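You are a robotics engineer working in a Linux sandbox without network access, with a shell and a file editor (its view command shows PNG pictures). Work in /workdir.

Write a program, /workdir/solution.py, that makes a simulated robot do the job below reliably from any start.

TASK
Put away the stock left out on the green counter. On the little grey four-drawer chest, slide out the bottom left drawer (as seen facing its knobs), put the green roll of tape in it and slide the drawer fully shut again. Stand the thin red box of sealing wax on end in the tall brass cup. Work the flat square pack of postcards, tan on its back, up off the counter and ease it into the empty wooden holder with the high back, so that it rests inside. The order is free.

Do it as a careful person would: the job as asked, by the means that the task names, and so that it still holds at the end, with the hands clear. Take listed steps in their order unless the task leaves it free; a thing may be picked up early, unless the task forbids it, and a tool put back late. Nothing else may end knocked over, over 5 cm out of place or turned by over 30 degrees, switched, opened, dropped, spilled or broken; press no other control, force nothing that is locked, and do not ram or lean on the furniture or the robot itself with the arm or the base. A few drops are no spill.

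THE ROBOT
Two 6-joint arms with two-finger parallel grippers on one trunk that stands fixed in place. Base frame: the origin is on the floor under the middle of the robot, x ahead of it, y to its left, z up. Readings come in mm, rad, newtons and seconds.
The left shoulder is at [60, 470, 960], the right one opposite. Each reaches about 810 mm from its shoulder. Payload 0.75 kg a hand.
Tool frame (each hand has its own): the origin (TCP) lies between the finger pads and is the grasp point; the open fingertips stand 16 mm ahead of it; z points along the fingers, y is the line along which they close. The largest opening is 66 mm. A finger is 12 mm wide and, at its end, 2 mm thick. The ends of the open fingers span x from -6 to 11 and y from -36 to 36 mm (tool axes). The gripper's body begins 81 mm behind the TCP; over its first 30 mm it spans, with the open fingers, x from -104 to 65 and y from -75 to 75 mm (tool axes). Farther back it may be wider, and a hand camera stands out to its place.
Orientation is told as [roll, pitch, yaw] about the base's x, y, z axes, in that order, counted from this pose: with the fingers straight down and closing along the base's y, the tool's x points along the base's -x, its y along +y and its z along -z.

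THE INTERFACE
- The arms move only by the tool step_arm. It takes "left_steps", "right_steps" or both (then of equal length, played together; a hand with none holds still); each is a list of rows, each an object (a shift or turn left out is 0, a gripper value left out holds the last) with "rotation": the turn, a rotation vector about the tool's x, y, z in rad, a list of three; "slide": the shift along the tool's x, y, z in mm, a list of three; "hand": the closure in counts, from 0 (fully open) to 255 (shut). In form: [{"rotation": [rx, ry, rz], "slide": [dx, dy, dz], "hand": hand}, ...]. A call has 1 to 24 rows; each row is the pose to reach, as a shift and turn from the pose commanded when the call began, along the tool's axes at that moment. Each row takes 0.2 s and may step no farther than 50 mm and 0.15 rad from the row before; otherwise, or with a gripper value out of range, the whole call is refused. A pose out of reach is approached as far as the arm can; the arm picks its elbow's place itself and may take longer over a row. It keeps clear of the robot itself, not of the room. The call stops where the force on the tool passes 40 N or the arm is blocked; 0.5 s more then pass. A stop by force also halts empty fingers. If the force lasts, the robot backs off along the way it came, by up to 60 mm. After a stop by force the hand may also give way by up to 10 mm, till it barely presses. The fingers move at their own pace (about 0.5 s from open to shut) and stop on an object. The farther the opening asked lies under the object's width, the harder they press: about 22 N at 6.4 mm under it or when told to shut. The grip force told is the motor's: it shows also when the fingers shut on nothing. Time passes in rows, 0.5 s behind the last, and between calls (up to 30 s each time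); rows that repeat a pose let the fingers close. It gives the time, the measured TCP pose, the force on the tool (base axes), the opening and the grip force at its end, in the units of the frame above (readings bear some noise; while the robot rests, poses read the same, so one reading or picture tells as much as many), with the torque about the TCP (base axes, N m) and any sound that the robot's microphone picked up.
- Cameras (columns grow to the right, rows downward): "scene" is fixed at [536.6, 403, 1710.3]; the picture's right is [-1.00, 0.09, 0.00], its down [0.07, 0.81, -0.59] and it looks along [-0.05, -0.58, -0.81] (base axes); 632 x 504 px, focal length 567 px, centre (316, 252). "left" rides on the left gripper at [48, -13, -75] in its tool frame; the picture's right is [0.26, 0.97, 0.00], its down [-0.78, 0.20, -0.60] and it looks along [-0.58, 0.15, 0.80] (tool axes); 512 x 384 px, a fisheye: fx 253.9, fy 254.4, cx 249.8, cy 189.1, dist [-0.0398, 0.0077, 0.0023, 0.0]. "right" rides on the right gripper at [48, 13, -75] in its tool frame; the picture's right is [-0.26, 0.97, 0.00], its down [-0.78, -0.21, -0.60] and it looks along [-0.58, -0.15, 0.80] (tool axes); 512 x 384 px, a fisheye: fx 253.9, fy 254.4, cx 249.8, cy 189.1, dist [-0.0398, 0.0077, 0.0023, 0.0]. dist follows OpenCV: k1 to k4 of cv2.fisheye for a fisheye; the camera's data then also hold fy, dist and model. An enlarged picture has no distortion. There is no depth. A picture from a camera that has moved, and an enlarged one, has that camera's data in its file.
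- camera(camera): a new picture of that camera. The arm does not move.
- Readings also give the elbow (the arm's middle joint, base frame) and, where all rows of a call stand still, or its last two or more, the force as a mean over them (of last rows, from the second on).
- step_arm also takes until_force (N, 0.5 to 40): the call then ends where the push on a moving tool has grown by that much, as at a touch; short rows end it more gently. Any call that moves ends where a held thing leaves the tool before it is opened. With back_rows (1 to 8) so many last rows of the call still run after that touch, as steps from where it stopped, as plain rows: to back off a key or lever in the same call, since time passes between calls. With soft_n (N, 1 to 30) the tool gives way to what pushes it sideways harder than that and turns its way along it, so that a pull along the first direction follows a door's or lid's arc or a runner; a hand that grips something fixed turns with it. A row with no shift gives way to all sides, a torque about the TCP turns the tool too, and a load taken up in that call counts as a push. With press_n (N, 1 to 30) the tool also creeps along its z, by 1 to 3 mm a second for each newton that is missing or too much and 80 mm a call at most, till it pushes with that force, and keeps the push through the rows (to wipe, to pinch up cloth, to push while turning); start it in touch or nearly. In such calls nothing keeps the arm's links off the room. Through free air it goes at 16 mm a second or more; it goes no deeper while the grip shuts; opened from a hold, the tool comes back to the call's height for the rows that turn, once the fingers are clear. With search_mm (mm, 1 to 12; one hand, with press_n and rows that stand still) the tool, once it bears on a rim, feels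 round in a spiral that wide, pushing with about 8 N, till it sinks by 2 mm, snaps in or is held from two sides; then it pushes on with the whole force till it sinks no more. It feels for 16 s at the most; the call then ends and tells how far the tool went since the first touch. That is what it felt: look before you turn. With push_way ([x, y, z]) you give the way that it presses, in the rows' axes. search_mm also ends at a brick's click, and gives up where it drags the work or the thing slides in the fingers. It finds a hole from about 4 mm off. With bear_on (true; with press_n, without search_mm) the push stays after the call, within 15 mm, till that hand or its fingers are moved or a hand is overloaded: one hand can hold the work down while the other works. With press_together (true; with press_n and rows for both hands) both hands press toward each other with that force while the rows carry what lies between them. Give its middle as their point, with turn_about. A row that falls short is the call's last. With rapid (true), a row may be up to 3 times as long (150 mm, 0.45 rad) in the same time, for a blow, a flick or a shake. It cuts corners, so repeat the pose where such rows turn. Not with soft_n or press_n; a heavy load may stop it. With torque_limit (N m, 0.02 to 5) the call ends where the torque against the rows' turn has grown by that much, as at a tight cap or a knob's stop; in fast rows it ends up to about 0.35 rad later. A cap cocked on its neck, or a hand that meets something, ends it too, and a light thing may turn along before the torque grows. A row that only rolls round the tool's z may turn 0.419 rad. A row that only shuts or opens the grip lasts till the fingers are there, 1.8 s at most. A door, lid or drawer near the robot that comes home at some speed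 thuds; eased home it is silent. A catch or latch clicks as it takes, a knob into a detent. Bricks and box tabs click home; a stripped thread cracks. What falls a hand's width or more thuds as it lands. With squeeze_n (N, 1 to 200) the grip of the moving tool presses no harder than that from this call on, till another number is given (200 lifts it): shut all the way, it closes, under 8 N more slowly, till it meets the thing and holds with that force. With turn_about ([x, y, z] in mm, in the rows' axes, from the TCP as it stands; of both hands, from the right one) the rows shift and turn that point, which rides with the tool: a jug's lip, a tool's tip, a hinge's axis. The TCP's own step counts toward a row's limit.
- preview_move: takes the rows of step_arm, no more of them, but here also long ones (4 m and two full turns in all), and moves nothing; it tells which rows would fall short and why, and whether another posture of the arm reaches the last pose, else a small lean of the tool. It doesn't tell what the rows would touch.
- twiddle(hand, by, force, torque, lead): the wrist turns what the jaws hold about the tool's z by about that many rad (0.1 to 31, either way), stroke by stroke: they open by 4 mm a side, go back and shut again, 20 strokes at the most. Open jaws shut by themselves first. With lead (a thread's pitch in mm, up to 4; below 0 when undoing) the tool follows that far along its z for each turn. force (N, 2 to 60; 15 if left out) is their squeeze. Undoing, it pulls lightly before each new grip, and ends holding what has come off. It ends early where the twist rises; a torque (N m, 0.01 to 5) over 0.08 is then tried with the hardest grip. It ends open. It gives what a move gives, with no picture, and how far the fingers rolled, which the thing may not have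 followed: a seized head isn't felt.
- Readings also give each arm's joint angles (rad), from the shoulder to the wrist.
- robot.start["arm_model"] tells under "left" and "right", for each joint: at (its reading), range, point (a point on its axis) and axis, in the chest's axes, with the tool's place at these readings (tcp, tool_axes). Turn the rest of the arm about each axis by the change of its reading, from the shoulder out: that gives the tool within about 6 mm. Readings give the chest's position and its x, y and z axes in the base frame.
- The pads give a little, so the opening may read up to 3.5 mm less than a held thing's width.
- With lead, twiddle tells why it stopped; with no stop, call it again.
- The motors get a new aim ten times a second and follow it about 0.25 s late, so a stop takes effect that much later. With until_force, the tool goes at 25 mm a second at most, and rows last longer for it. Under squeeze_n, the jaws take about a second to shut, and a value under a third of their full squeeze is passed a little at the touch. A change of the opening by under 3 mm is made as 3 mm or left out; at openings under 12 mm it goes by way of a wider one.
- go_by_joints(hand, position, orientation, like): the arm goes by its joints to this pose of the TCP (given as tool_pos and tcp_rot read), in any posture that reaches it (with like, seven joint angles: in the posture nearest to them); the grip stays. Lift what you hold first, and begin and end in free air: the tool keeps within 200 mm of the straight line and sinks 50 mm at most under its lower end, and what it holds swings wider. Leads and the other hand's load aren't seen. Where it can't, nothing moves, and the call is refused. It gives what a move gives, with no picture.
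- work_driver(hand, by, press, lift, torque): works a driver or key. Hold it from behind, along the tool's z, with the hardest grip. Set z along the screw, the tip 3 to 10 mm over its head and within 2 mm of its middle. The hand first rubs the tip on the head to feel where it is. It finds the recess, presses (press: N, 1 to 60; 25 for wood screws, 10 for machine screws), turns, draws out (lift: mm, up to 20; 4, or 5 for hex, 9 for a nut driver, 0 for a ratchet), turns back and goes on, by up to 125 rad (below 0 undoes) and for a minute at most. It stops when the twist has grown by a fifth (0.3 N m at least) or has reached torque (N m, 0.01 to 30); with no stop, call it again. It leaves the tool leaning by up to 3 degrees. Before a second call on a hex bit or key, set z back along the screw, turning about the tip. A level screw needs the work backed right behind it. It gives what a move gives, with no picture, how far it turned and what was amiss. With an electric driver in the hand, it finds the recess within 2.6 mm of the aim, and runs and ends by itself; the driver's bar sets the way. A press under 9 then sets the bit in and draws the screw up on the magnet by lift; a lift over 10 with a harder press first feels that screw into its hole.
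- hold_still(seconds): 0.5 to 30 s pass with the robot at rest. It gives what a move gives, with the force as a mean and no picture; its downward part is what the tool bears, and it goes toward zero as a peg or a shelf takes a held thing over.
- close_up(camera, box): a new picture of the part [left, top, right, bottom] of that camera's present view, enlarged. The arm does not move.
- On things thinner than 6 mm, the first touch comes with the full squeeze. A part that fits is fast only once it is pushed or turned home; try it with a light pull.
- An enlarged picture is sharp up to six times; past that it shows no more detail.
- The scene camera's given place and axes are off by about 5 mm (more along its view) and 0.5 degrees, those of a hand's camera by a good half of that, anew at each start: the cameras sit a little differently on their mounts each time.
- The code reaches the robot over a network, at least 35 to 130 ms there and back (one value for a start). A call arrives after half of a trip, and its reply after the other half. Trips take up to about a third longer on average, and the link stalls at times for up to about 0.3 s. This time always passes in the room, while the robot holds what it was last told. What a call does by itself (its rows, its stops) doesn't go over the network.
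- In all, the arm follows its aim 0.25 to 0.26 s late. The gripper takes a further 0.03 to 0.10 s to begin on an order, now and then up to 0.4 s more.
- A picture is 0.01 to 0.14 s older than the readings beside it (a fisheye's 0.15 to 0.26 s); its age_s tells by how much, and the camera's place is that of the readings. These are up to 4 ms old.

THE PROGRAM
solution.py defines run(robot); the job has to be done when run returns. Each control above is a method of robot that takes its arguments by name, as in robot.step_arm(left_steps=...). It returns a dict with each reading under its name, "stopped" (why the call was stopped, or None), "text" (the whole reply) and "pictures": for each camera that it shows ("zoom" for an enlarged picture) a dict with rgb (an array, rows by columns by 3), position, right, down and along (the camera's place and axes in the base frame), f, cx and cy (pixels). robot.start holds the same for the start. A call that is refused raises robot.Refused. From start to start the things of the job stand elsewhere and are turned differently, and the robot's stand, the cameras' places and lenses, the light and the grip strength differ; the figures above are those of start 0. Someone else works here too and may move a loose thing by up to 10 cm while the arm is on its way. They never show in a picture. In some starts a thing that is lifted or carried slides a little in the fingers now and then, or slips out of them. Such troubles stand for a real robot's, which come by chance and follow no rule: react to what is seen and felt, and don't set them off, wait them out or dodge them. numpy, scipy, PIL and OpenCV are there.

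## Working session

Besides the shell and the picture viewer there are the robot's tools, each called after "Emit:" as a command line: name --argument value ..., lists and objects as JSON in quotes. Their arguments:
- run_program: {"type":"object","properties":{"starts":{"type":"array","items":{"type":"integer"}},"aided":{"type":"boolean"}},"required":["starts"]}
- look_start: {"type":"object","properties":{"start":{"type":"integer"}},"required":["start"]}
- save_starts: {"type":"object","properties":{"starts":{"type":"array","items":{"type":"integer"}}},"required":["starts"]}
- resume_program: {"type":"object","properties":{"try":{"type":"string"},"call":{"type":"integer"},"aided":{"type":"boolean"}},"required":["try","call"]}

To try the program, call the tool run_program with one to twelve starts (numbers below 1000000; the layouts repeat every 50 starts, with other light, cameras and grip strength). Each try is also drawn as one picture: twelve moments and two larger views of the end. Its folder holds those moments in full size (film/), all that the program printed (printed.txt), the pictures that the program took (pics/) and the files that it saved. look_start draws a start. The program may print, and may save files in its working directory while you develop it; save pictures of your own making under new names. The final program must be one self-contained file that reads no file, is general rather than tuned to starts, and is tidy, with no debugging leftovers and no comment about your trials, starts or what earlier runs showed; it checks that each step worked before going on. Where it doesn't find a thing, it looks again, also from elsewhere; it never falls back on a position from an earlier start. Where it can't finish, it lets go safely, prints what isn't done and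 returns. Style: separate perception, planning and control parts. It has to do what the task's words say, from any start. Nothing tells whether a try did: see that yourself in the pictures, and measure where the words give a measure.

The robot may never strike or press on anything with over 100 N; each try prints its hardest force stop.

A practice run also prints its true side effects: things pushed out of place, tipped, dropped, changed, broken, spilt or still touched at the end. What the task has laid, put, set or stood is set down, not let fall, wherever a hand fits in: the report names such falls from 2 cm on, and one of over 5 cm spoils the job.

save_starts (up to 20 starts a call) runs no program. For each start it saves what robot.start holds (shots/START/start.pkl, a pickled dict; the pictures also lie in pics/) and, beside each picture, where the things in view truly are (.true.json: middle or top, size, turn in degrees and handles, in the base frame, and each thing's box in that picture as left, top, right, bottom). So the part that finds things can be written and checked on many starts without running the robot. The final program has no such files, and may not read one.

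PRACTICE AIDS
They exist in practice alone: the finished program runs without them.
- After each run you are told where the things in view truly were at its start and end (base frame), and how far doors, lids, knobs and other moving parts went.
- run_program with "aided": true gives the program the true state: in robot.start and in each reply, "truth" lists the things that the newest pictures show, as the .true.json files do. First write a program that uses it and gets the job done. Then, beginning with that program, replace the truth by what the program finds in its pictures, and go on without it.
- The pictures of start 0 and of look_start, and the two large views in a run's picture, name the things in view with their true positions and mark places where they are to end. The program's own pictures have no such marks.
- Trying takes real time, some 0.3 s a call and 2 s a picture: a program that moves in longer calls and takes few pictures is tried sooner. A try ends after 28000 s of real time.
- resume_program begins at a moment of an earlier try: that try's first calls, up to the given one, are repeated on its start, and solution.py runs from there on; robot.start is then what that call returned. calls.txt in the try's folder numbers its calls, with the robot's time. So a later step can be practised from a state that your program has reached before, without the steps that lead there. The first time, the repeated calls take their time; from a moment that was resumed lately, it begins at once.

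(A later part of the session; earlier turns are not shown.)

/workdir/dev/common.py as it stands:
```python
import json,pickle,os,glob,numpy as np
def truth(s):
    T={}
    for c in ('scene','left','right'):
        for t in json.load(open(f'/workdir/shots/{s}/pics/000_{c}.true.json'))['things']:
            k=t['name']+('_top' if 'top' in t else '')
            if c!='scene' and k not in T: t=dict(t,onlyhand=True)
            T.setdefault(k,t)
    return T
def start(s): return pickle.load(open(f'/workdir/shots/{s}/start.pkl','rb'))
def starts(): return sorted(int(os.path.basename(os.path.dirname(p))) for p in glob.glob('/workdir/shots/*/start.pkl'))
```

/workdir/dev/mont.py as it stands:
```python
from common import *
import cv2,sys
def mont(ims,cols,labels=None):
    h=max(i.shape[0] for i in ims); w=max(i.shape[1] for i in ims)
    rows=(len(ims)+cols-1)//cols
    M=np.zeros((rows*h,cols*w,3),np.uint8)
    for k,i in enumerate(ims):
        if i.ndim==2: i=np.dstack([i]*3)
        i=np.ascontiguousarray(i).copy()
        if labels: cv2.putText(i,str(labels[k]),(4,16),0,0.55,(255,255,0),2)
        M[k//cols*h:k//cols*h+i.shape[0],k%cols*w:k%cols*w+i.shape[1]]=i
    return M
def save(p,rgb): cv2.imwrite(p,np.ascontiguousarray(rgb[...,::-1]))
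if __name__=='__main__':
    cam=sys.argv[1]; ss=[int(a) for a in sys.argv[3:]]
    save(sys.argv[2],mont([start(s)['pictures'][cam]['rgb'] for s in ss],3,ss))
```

View /tmp/a.png

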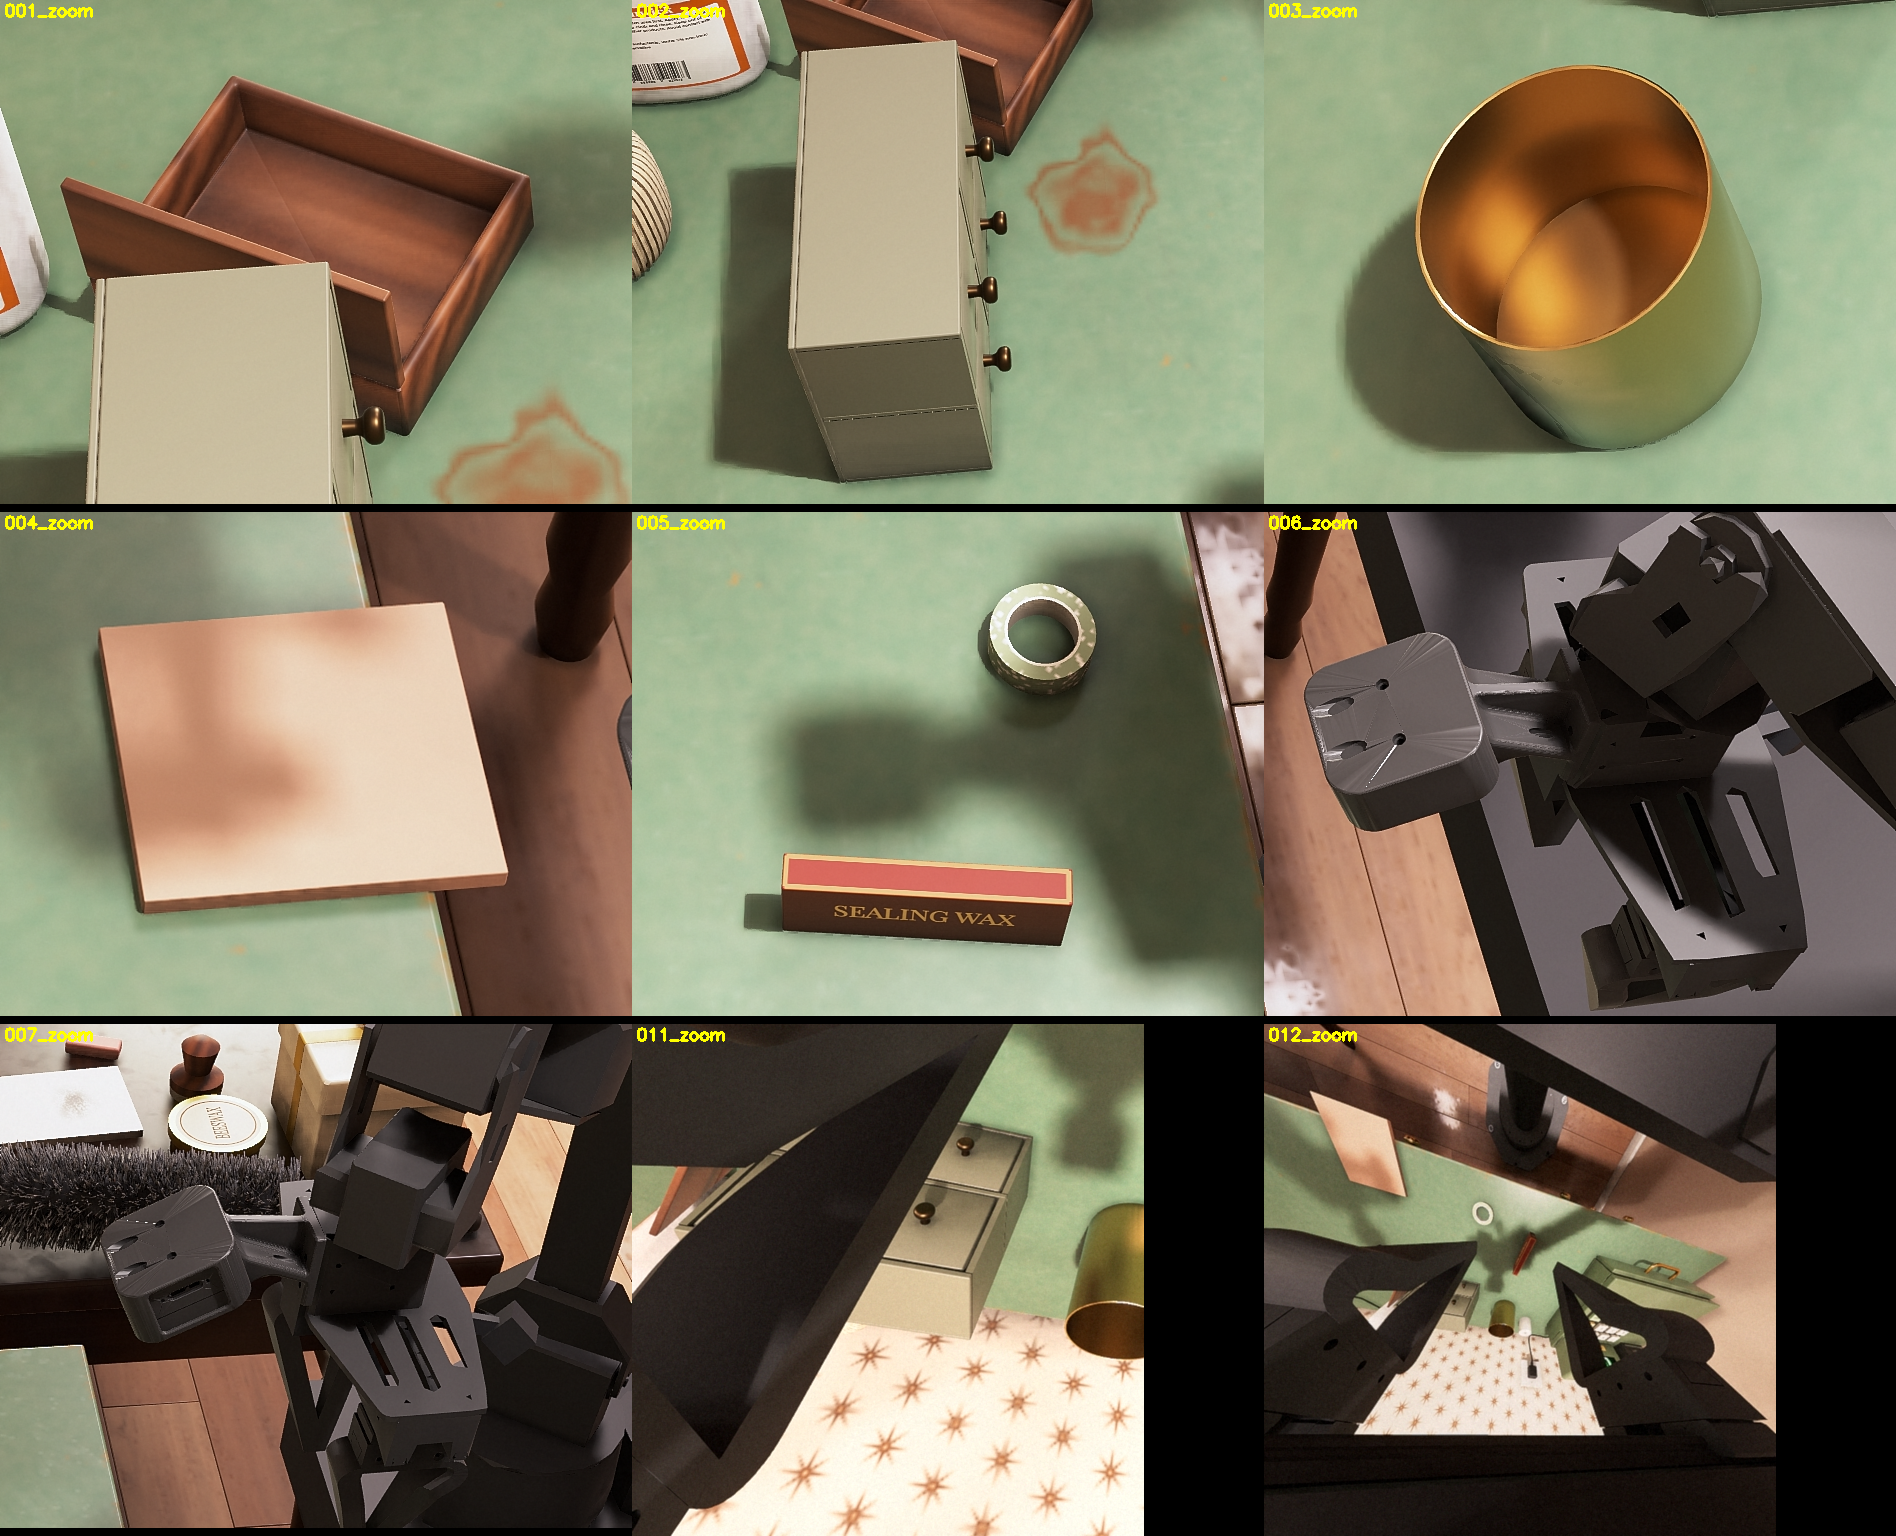

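```bash
cd /workdir/dev; cat > cam.py <<'E'
import numpy as np, json, cv2
from common import *
from mont import mont, save
class Cam:
    def __init__(s,p):
        s.p=np.array(p['position'],float); R=np.array([p['right'],p['down'],p['along']],float).T
        u,_,vt=np.linalg.svd(R); s.R=u@vt
        s.f=p['f']; s.fy=p.get('fy',p['f']); s.cx=p['cx']; s.cy=p['cy']; s.k=np.array(p['dist']) if p.get('model')=='fisheye' else None
        s.rgb=p.get('rgb')
    def proj(s,P):
        q=(np.asarray(P,float)-s.p)@s.R
        if s.k is None: return np.stack([s.cx+s.f*q[...,0]/q[...,2],s.cy+s.fy*q[...,1]/q[...,2]],-1)
        r=np.hypot(q[...,0],q[...,1])+1e-9; t=np.arctan2(r,q[...,2]); k=s.k
        td=t*(1+k[0]*t**2+k[1]*t**4+k[2]*t**6+k[3]*t**8)
        return np.stack([s.cx+s.f*td*q[...,0]/r,s.cy+s.fy*td*q[...,1]/r],-1)
    def ray(s,uv):
        uv=np.asarray(uv,float); x=(uv[...,0]-s.cx)/s.f; y=(uv[...,1]-s.cy)/s.fy
        if s.k is None: d=np.stack([x,y,np.ones_like(x)],-1)
        else:
            td=np.hypot(x,y)+1e-9; t=td.copy(); k=s.k
            for _ in range(8): t=td/(1+k[0]*t**2+k[1]*t**4+k[2]*t**6+k[3]*t**8)
            d=np.stack([np.sin(t)*x/td,np.sin(t)*y/td,np.cos(t)],-1)
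        d=d@s.R.T
        return d/np.linalg.norm(d,axis=-1,keepdims=True)
    def onz(s,uv,z):
        d=s.ray(uv); return s.p+d*((z-s.p[2])/d[...,2])[...,None]
def load(path):
    p=json.load(open(path[:-4]+'.json')); p['rgb']=cv2.imread(path)[...,::-1].copy(); return Cam(p)
E
python3 - <<'E'
from cam import *
ims=[]
for s in (8,18,2,6):
    c=Cam(start(s)['pictures']['scene']); im=(255*(c.rgb/255.)**0.55).astype(np.uint8).copy()
    im=cv2.resize(im,None,fx=1.5,fy=1.5)
    for (x,z,col) in ((180,833,(255,0,0)),(200,833,(0,255,0)),(180,813,(0,0,255))):
        for y in range(-600,601,20):
            u=c.proj([x,y,z])*1.5; cv2.circle(im,tuple(u.astype(int)),1,col,-1)
    ch=truth(s)['small drawer chest']['centre']
    for y in range(-600,601,20):
        u=c.proj([ch[0]-320,y,860])*1.5; cv2.circle(im,tuple(u.astype(int)),1,(255,255,0),-1)
    ims.append(im)
save('/tmp/a.png',mont(ims,2))
E
```

```text
(no output)
```

View /tmp/a.png

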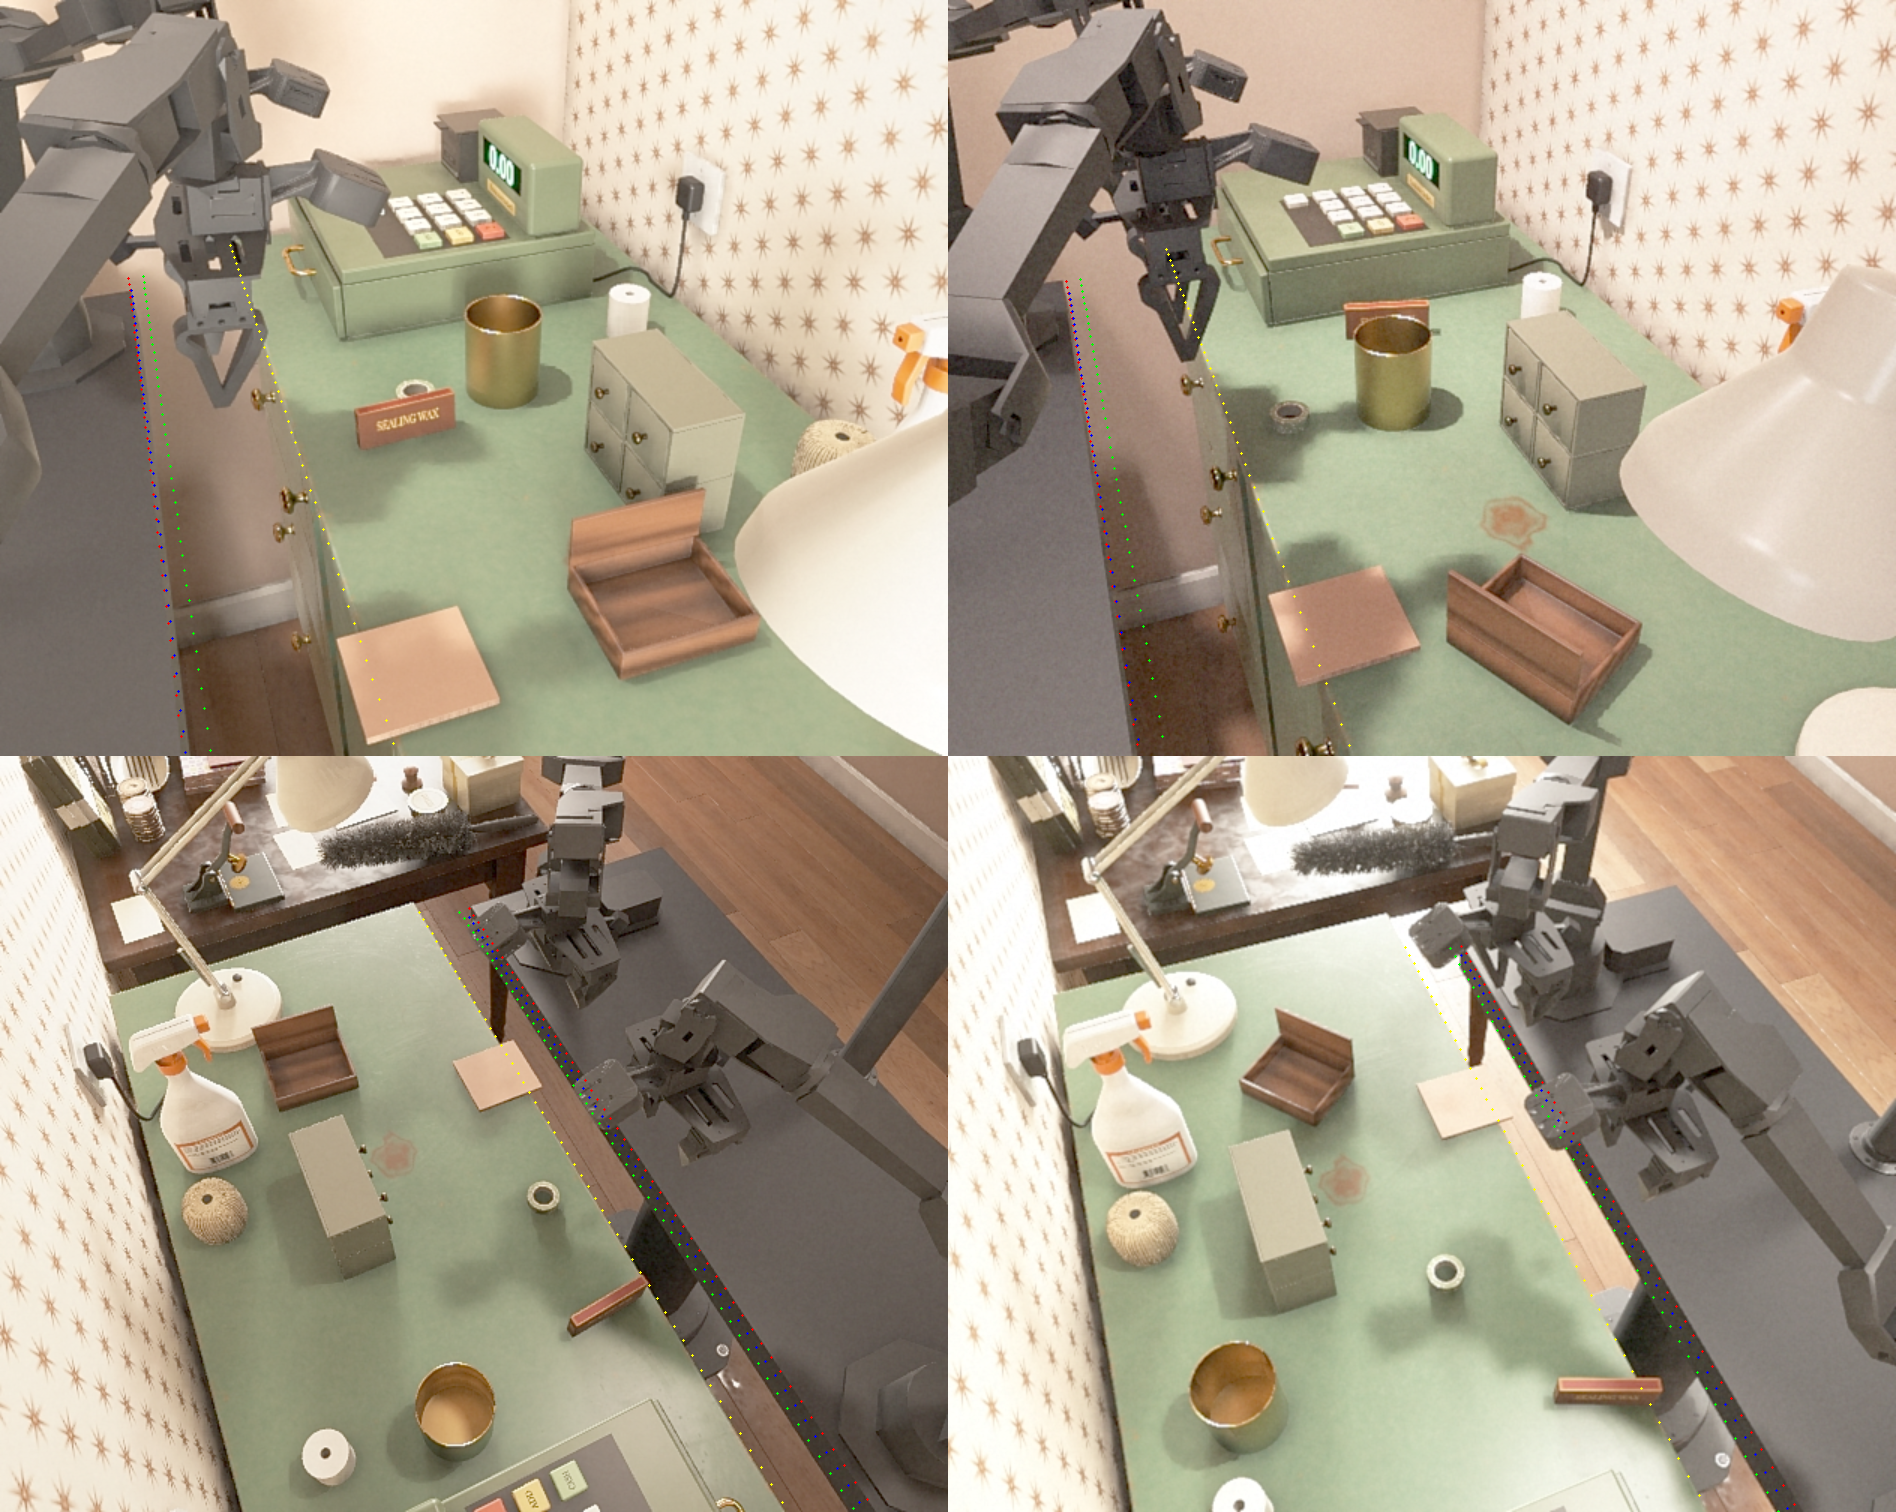

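```bash
cd /workdir/dev; cat > rk.py <<'E'
import numpy as np, pickle
from scipy.spatial.transform import Rotation as Rot
R0=np.diag([-1.,1,-1])
def T_(R,p):
    T=np.eye(4); T[:3,:3]=R; T[:3,3]=p; return T
def inv(T): return T_(T[:3,:3].T,-T[:3,:3].T@T[:3,3])
def rv(v): return Rot.from_rotvec(v).as_matrix()
def log(R): return Rot.from_matrix(R).as_rotvec()
def read_pose(r,h): return T_(Rot.from_euler('xyz',r[h+'_tcp_rot']).as_matrix()@R0,r[h+'_tool_pos'])
def aim(heading,pitch,roll=0.):
    """fingers along heading, pitch below horizontal; roll 0 = bracket up (deg)"""
    return Rot.from_euler('ZY',[heading,pitch-90],degrees=True).as_matrix()@R0@rv([0,0,np.radians(roll)])
class Dev:
    def __init__(s,robot):
        s.robot=robot; s.r=robot.start; s.log=[]; s.truth={}; s.note(robot.start,'start')
    def note(s,r,tag):
        for t in r.get('truth') or []: s.truth[t['name']+('_top' if 'top' in t else '')]=t
        if 'left_tool_pos' in r: s.r=r
        s.log.append(dict(tag=tag,r={k:v for k,v in s.r.items() if k not in('pictures','truth','text')},pics=r.get('pictures',{}),truth=r.get('truth'),text=r['text']))
        return r
    def pose(s,h): return read_pose(s.r,h)
    def rel(s,h,D,hand=None,step=30,turn=0.12,hold=0,**kw):
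        v=log(D[:3,:3]); n=max(1,int(np.ceil(max(np.linalg.norm(D[:3,3])/step,np.linalg.norm(v)/turn))))
        if n>22:
            H=T_(rv(v/2),D[:3,3]/2); s.rel(h,H,hand,step,turn); return s.rel(h,inv(H)@D,hand,step,turn,hold,**kw)
        rows=[{'slide':(D[:3,3]*k/n).tolist(),'rotation':(v*k/n).tolist()} for k in range(1,n+1)]
        rows+=[dict(rows[-1]) for _ in range(hold)]
        if hand is not None:
            for q in rows: q['hand']=int(hand)
        r=s.note(s.robot.step_arm(**{h+'_steps':rows},**kw),'move')
        if r['stopped'] or 'out of reach' in r['text']: print('!',r['stopped'],[l for l in r['text'].split('\n') if 'reach' in l])
        return r
    def go(s,h,T,hand=None,it=2,**kw):
        for k in range(it):
            r=s.rel(h,inv(s.pose(h))@T,hand,**kw)
            if r['stopped']: break
        return r
    def grip(s,h,hand,**kw): return s.note(s.robot.step_arm(**{h+'_steps':[{'hand':int(hand)}]*3},**kw),'grip')
    def pic(s,c,tag='pic'): return s.note(s.robot.camera(camera=c),tag)
    def zoom(s,c,box,tag='zoom'): return s.note(s.robot.close_up(camera=c,box=[int(b) for b in box]),tag)
    def szoom(s,P,rad,tag='szoom'):
        p=s.robot.start['pictures']['scene']; d=np.array(P)-p['position']; z=d@p['along']
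        u=p['cx']+p['f']*(d@p['right'])/z; v=p['cy']+p['f']*(d@p['down'])/z; k=p['f']*rad/z
        return s.zoom('scene',[max(0,u-k*1.25),max(0,v-k),min(632,u+k*1.25),min(504,v+k)],tag)
    def dump(s): pickle.dump(s.log,open('log.pkl','wb'))
E
cd ..; cat > solution.py <<'E'
import sys; sys.path.insert(0,'/workdir/dev')
from rk import *
def run(robot):
    d=Dev(robot); h='right'
    try:
        d.go('left',T_(aim(-20,80),[280,330,1130]),it=1)
        for k in ('postcard box','small drawer chest','washi tape roll','sealing wax box','postcard pack'):
            d.szoom(d.truth[k]['centre'],90 if 'tape' not in k else 40,k)
        K=np.array(d.truth['third small drawer']['handles'][0])
        # gripper shape
        P=np.array([K[0]-170,-60,1010.])
        for hd,pi,ro,hand in ((0,20,0,0),(0,20,0,255),(0,20,90,255),(0,20,90,0)):
            d.go(h,T_(aim(hd,pi,ro),P),hand=hand); d.szoom(d.pose(h)@[0,0,-65,1]@np.eye(4)[:,:3],110,'shape'); d.pic(h)
        R=aim(10,40)
        d.go(h,T_(R,P))
        for hand in (0,64,128,192,255,150):
            d.grip(h,hand); print(hand,d.r[h+'_opening']); d.pic(h,'open')
        d.go(h,T_(R,K-R[:,2]*60)); d.pic(h)
        d.go(h,T_(R,K-R[:,2]*30)); d.pic(h); d.szoom(K,70)
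        d.go(h,T_(R,K-R[:,2]*9),step=8); d.pic(h); d.szoom(K,70)
        print(d.r['text'])
    finally: d.dump()
E
```

```text
(no output)
```

Emit:
run_program --starts '[8]' --aided true

```text
start 8: the program ran to its end; ended at 33 s after 47 calls; force stops 0; side effects: mini drawer is still touched; picture: runs/005_start8/film.png
truly, at the start (base frame, mm): third small drawer middle [647.0, -32.0, 888.0], slid to 0.0 (shut 0.0, open 50.0); washi tape roll middle [473.0, 156.0, 867.0], turned -156.0 degrees; third small drawer tray top [647.0, -32.0, 868.0], turned -90.0 degrees; sealing wax box middle [445.0, 97.0, 883.0], turned -88.0 degrees; postcard pack middle [362.0, -209.0, 863.0], turned -90.0 degrees; postcard box top [575.0, -220.0, 865.0], turned -1.0 degrees; brass cup middle [575.0, 146.0, 910.0], turned -40.0 degrees; cash key middle [551.0, 347.0, 965.0], slid to -0.0 (shut 0.0, open 3.0); postcard box middle [575.0, -220.0, 901.0], turned -1.0 degrees; second small drawer middle [647.0, -108.0, 953.0], slid to 0.0 (shut 0.0, open 50.0); three key middle [551.0, 392.0, 965.0], slid to -0.0 (shut 0.0, open 3.0); add key middle [593.0, 347.0, 965.0], slid to -0.0 (shut 0.0, open 3.0); first small drawer middle [647.0, -32.0, 953.0], slid to 0.0 (shut 0.0, open 50.0); small drawer chest middle [650.0, -70.0, 927.0], turned -90.0 degrees
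truly, at the end (base frame, mm): third small drawer middle [658.0, -30.0, 888.0], slid to -0.0 (shut 0.0, open 50.0); washi tape roll middle [473.0, 156.0, 867.0], turned -156.0 degrees; third small drawer tray top [658.0, -30.0, 868.0], turned -94.0 degrees; sealing wax box middle [445.0, 97.0, 883.0], turned -88.0 degrees; postcard pack middle [362.0, -209.0, 863.0], turned -90.0 degrees; postcard box top [575.0, -220.0, 865.0], turned -1.0 degrees; small drawer chest middle [658.0, -68.0, 927.0], turned -94.0 degrees; first small drawer middle [658.0, -30.0, 953.0], slid to 0.0 (shut 0.0, open 50.0); fourth small drawer middle [652.0, -106.0, 888.0], slid to 0.0 (shut 0.0, open 50.0); second small drawer middle [652.0, -106.0, 953.0], slid to 0.0 (shut 0.0, open 50.0); postcard box middle [575.0, -220.0, 901.0], turned -1.0 degrees; brass cup middle [575.0, 146.0, 910.0], turned -40.0 degrees; ball of twine middle [810.0, -140.0, 895.0], turned -90.0 degrees; spray bottle middle [780.0, -250.0, 995.0], turned 0.0 degrees; receipt roll middle [770.0, 210.0, 888.0], turned -90.0 degrees; spray bottle trigger middle [743.0, -250.0, 1085.0], turned to -0.0 degrees (shut 0.0, open 20.0)
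truly, parts that move: third small drawer slides from 0 (shut) to 50 (open) mm: 0 at the start, 0 to 0 on the way, -0 at the end; cash key slides from 0 (shut) to 3 (open) mm: -0 at the start, -0 to -0 on the way, -0 at the end; second small drawer slides from 0 (shut) to 50 (open) mm: 0 at the start, 0 to 0 on the way, 0 at the end; three key slides from 0 (shut) to 3 (open) mm: -0 at the start, -0 to -0 on the way, -0 at the end; add key slides from 0 (shut) to 3 (open) mm: -0 at the start, -0 to -0 on the way, -0 at the end; first small drawer slides from 0 (shut) to 50 (open) mm: 0 at the start, 0 to 0 on the way, 0 at the end; zero key slides from 0 (shut) to 3 (open) mm: -0 at the start, -0 to -0 on the way, -0 at the end; two key slides from 0 (shut) to 3 (open) mm: -0 at the start, -0 to -0 on the way, -0 at the end
! None ['right hand out of reach, approached as far as the arm can: row 11 (row 11: joint 6 at its end (1 is at the shoulder); short by 1.0 mm and 0.052 rad)']
! None ['right hand out of reach, approached as far as the arm can: row 1 (row 1: joint 6 at its end (1 is at the shoulder); short by 1.0 mm and 0.087 rad)']
! None ['right hand out of reach, approached as far as the arm can: row 1 (row 1: joint 6 at its end (1 is at the shoulder); short by 0.0 mm and 0.087 rad)']
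! None ['right hand out of reach, approached as far as the arm can: row 1 (row 1: joint 6 at its end (1 is at the shoulder); short by 1.0 mm and 0.087 rad)']
0 66.0
64 49.0
128 33.0
192 16.0
255 0.0
150 27.0
clock: 32.6
left_tool_pos: [279.2, 330.7, 1128.5]
left_tcp_rot: [-0.01, -0.167, -0.342]
left_ft_force: [2.4, -2.3, 0.2]
left_wrist_torque: [0.04, 0.03, 0.04]
left_opening: 66.0
left_grip_force: 0.0
left_joint angles: [0.59, -0.412, 0.0, 1.759, -0.031, 1.63, 0.243]
left_elbow: [5.1, 506.9, 1258.9]
right_tool_pos: [597.0, -27.9, 912.9]
right_tcp_rot: [0.021, -0.89, 0.164]
right_ft_force: [-19.1, -16.0, 8.6]
right_wrist_torque: [0.41, -0.23, 0.31]
right_opening: 27.1
right_grip_force: 0.7
right_joint angles: [0.82, 0.892, 0.0, 0.892, -0.759, 0.728, 1.063]
right_elbow: [245.0, -272.1, 1102.0]
right joints allow a turn about the tool's z of: [1.92, -4.014]
chest position: [-0.3, -0.1, 959.9]
chest axes: [[1.0, 0.0, 0.0003], [0.0, 1.0, 0.0], [-0.0003, 0.0, 1.0]]
```

```bash
cd /workdir/dev; ls ../runs/005_start8/pics/*.png | xargs -n1 basename | tr '\n' ' '; python3 - <<'E'
import pickle
from cam import *
L=pickle.load(open('../runs/005_start8/log.pkl','rb'))
ims=[];lab=[]
for i,e in enumerate(L):
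    if e['tag']=='move': print(i,e['r']['right_tool_pos'],e['r']['right_tcp_rot'],e['r']['right_ft_force'])
for i,e in enumerate(L):
    if 'zoom' in e['pics'] and e['tag'] in('shape','szoom'): ims.append((255*(e['pics']['zoom']['rgb']/255.)**0.6).astype(np.uint8)); lab.append(i)
save('/tmp/a.png',mont(ims,3,lab))
E
```

```text
000_left.png 000_right.png 000_scene.png 002_zoom.png 003_zoom.png 004_zoom.png 005_zoom.png 006_zoom.png 010_zoom.png 011_right.png 014_zoom.png 015_right.png 019_zoom.png 020_right.png 023_zoom.png 024_right.png 029_right.png 031_right.png 034_right.png 036_right.png 038_right.png 040_right.png 044_right.png 047_right.png 048_zoom.png 051_right.png 052_zoom.png 1 [263.0, -122.1, 1128.0] [-0.009, 0.003, -0.002] [-0.5, -0.1, 0.6]
7 [432.4, -59.8, 1017.7] [0.051, -1.213, -0.049] [0.4, 3.7, 6.8]
8 [434.7, -58.2, 1010.2] [0.0, -1.229, 0.005] [1.1, 3.0, 6.0]
11 [434.4, -60.4, 1006.8] [-0.016, -1.224, 0.014] [1.8, 3.5, 2.6]
12 [434.1, -61.0, 1005.9] [-0.028, -1.22, 0.025] [-1.3, -3.1, 0.7]
15 [433.8, -61.1, 1005.3] [1.187, -0.384, -1.428] [-2.5, -6.2, -1.0]
16 [433.1, -61.6, 1004.2] [1.178, -0.379, -1.429] [-4.0, -9.4, -4.0]
19 [433.4, -59.7, 1006.6] [1.175, -0.367, -1.43] [-5.6, -10.4, -3.7]
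20 [434.1, -59.1, 1009.1] [1.173, -0.354, -1.438] [-3.8, -11.1, -2.3]
23 [433.2, -59.0, 998.5] [-0.021, -0.866, 0.19] [-3.4, -3.8, -8.3]
24 [433.9, -60.8, 1005.3] [-0.012, -0.862, 0.187] [0.7, 0.9, -8.4]
37 [560.1, -39.7, 950.3] [0.033, -0.887, 0.146] [-14.7, -16.5, -0.1]
38 [561.1, -38.2, 940.2] [0.023, -0.885, 0.159] [2.9, 4.3, 6.0]
40 [577.3, -35.9, 908.4] [-0.021, -0.866, 0.192] [-16.1, -19.1, 0.1]
41 [582.4, -36.6, 913.6] [-0.002, -0.869, 0.176] [-17.1, -18.7, 0.1]
44 [596.3, -28.0, 913.4] [0.02, -0.888, 0.169] [-21.0, -19.4, 5.2]
45 [597.0, -27.9, 912.9] [0.021, -0.89, 0.164] [-19.1, -16.0, 8.6]
```

View /tmp/a.png

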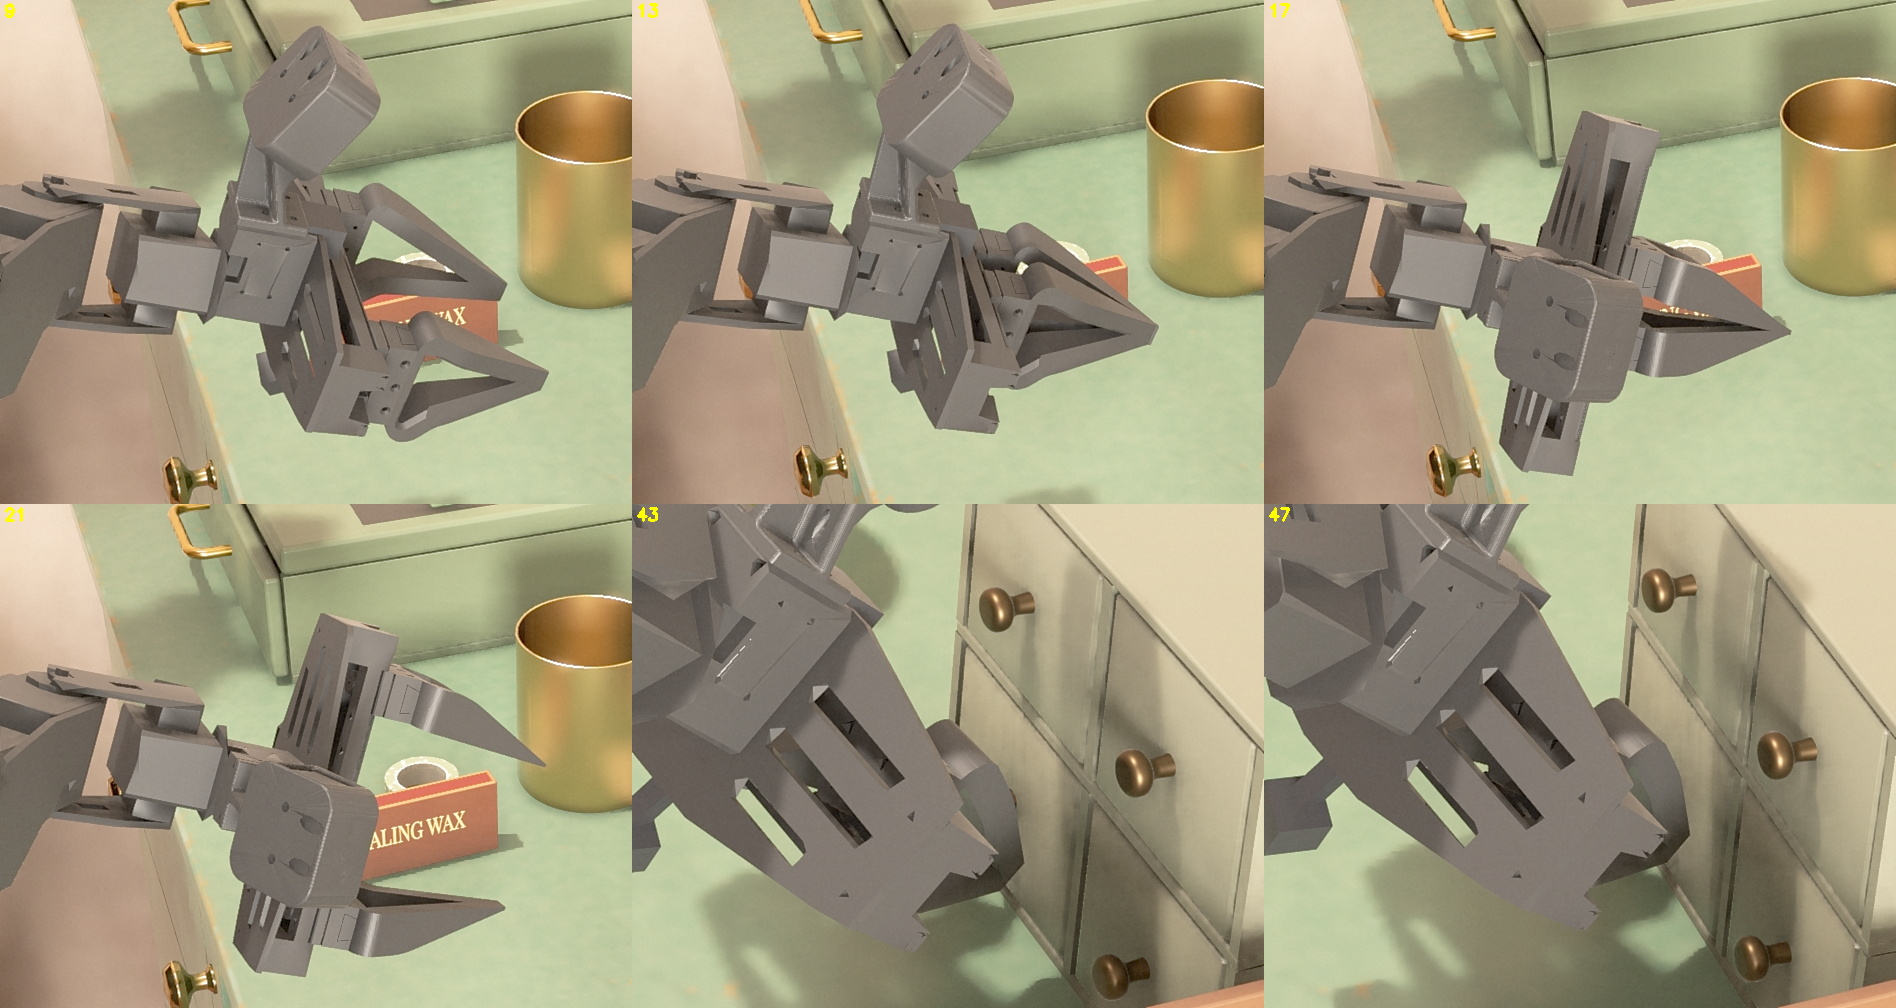

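```bash
cd /workdir/dev; python3 - <<'E'
import pickle
from cam import *
L=pickle.load(open('../runs/005_start8/log.pkl','rb'))
ims=[];lab=[]
for i,e in enumerate(L):
    if 'right' in e['pics'] and i in (26,30,34,36,39,42,46,10,22):
        c=Cam(e['pics']['right']); im=c.rgb.copy()
        for y in (-32,-108):
            for z in (895,960):
                cv2.circle(im,tuple(c.proj([604,y,z]).astype(int)),3,(255,0,0),1)
        ims.append(im); lab.append(i)
save('/tmp/a.png',mont(ims,3,lab))
E
```

```text
(no output)
```

View /tmp/a.png

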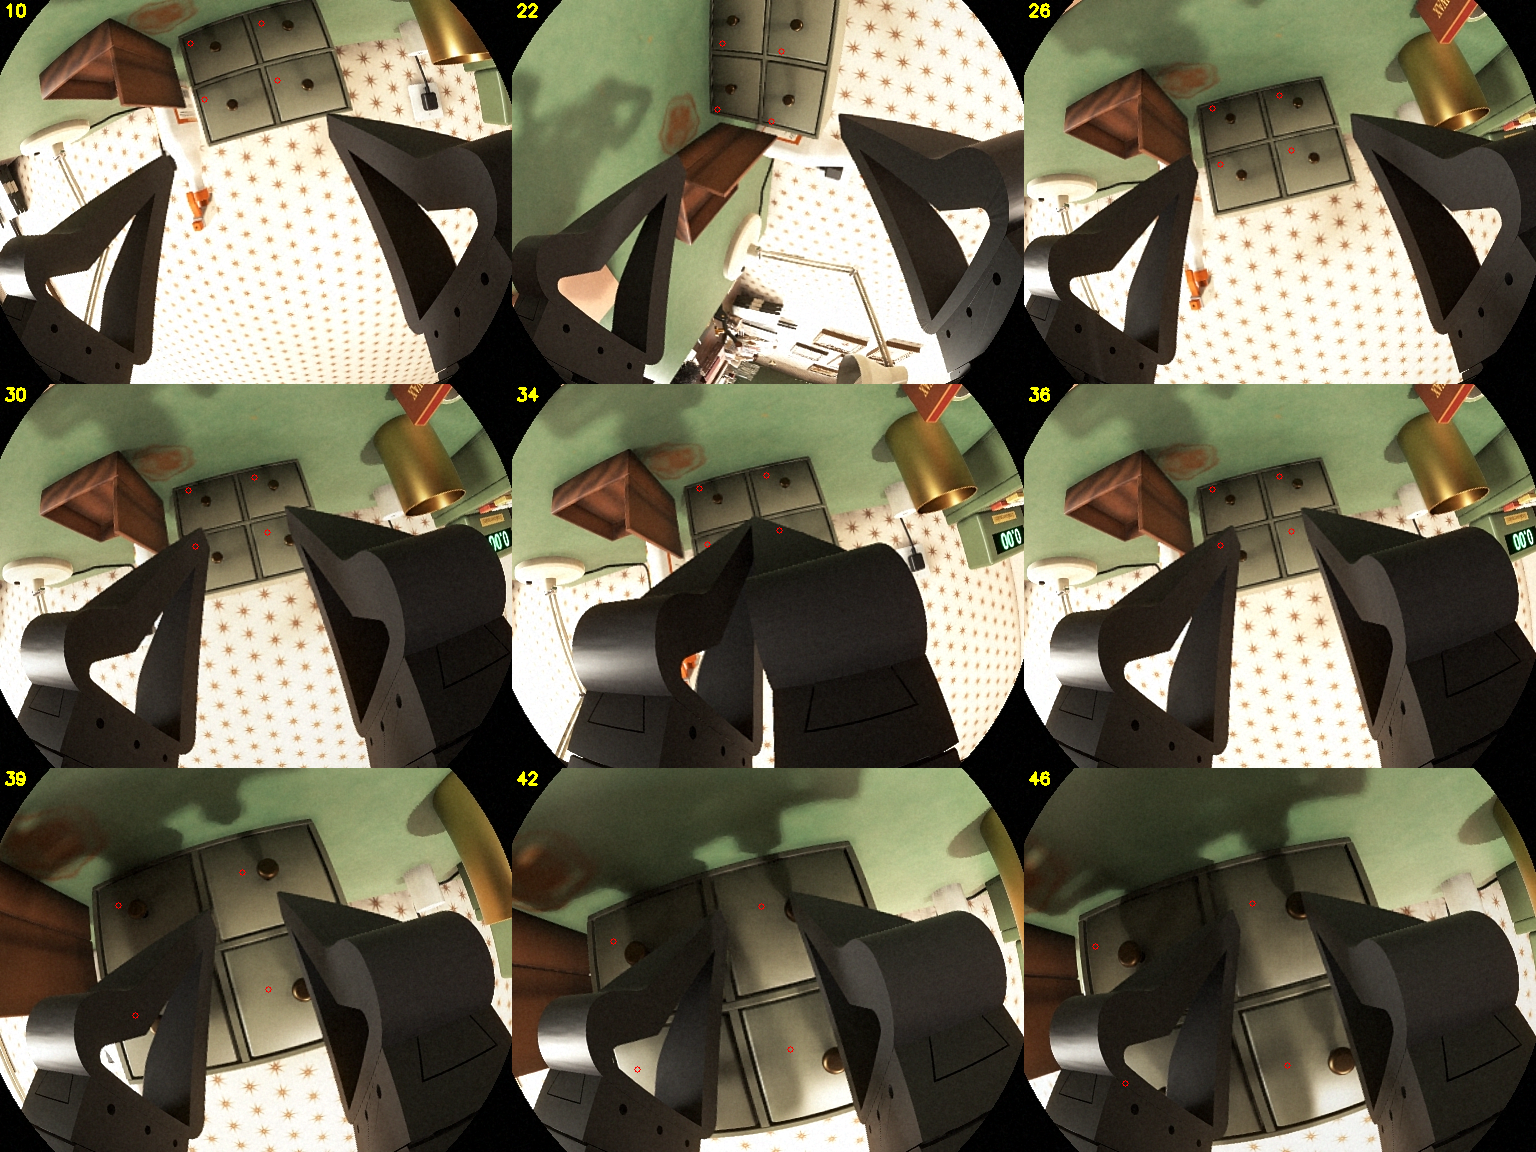

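```bash
cd /workdir/dev; python3 - <<'E'
from cam import *
a=[load(f'../runs/005_start8/pics/00{k}_zoom.png').rgb for k in (2,3,4)]+[load('../runs/004_start0/pics/001_zoom.png').rgb]
a=[cv2.resize((255*(i/255.)**0.75).astype(np.uint8),None,fx=1.5,fy=1.5,interpolation=cv2.INTER_CUBIC) for i in a]
save('/tmp/a.png',mont(a,2))
E
```

```text
(no output)
```

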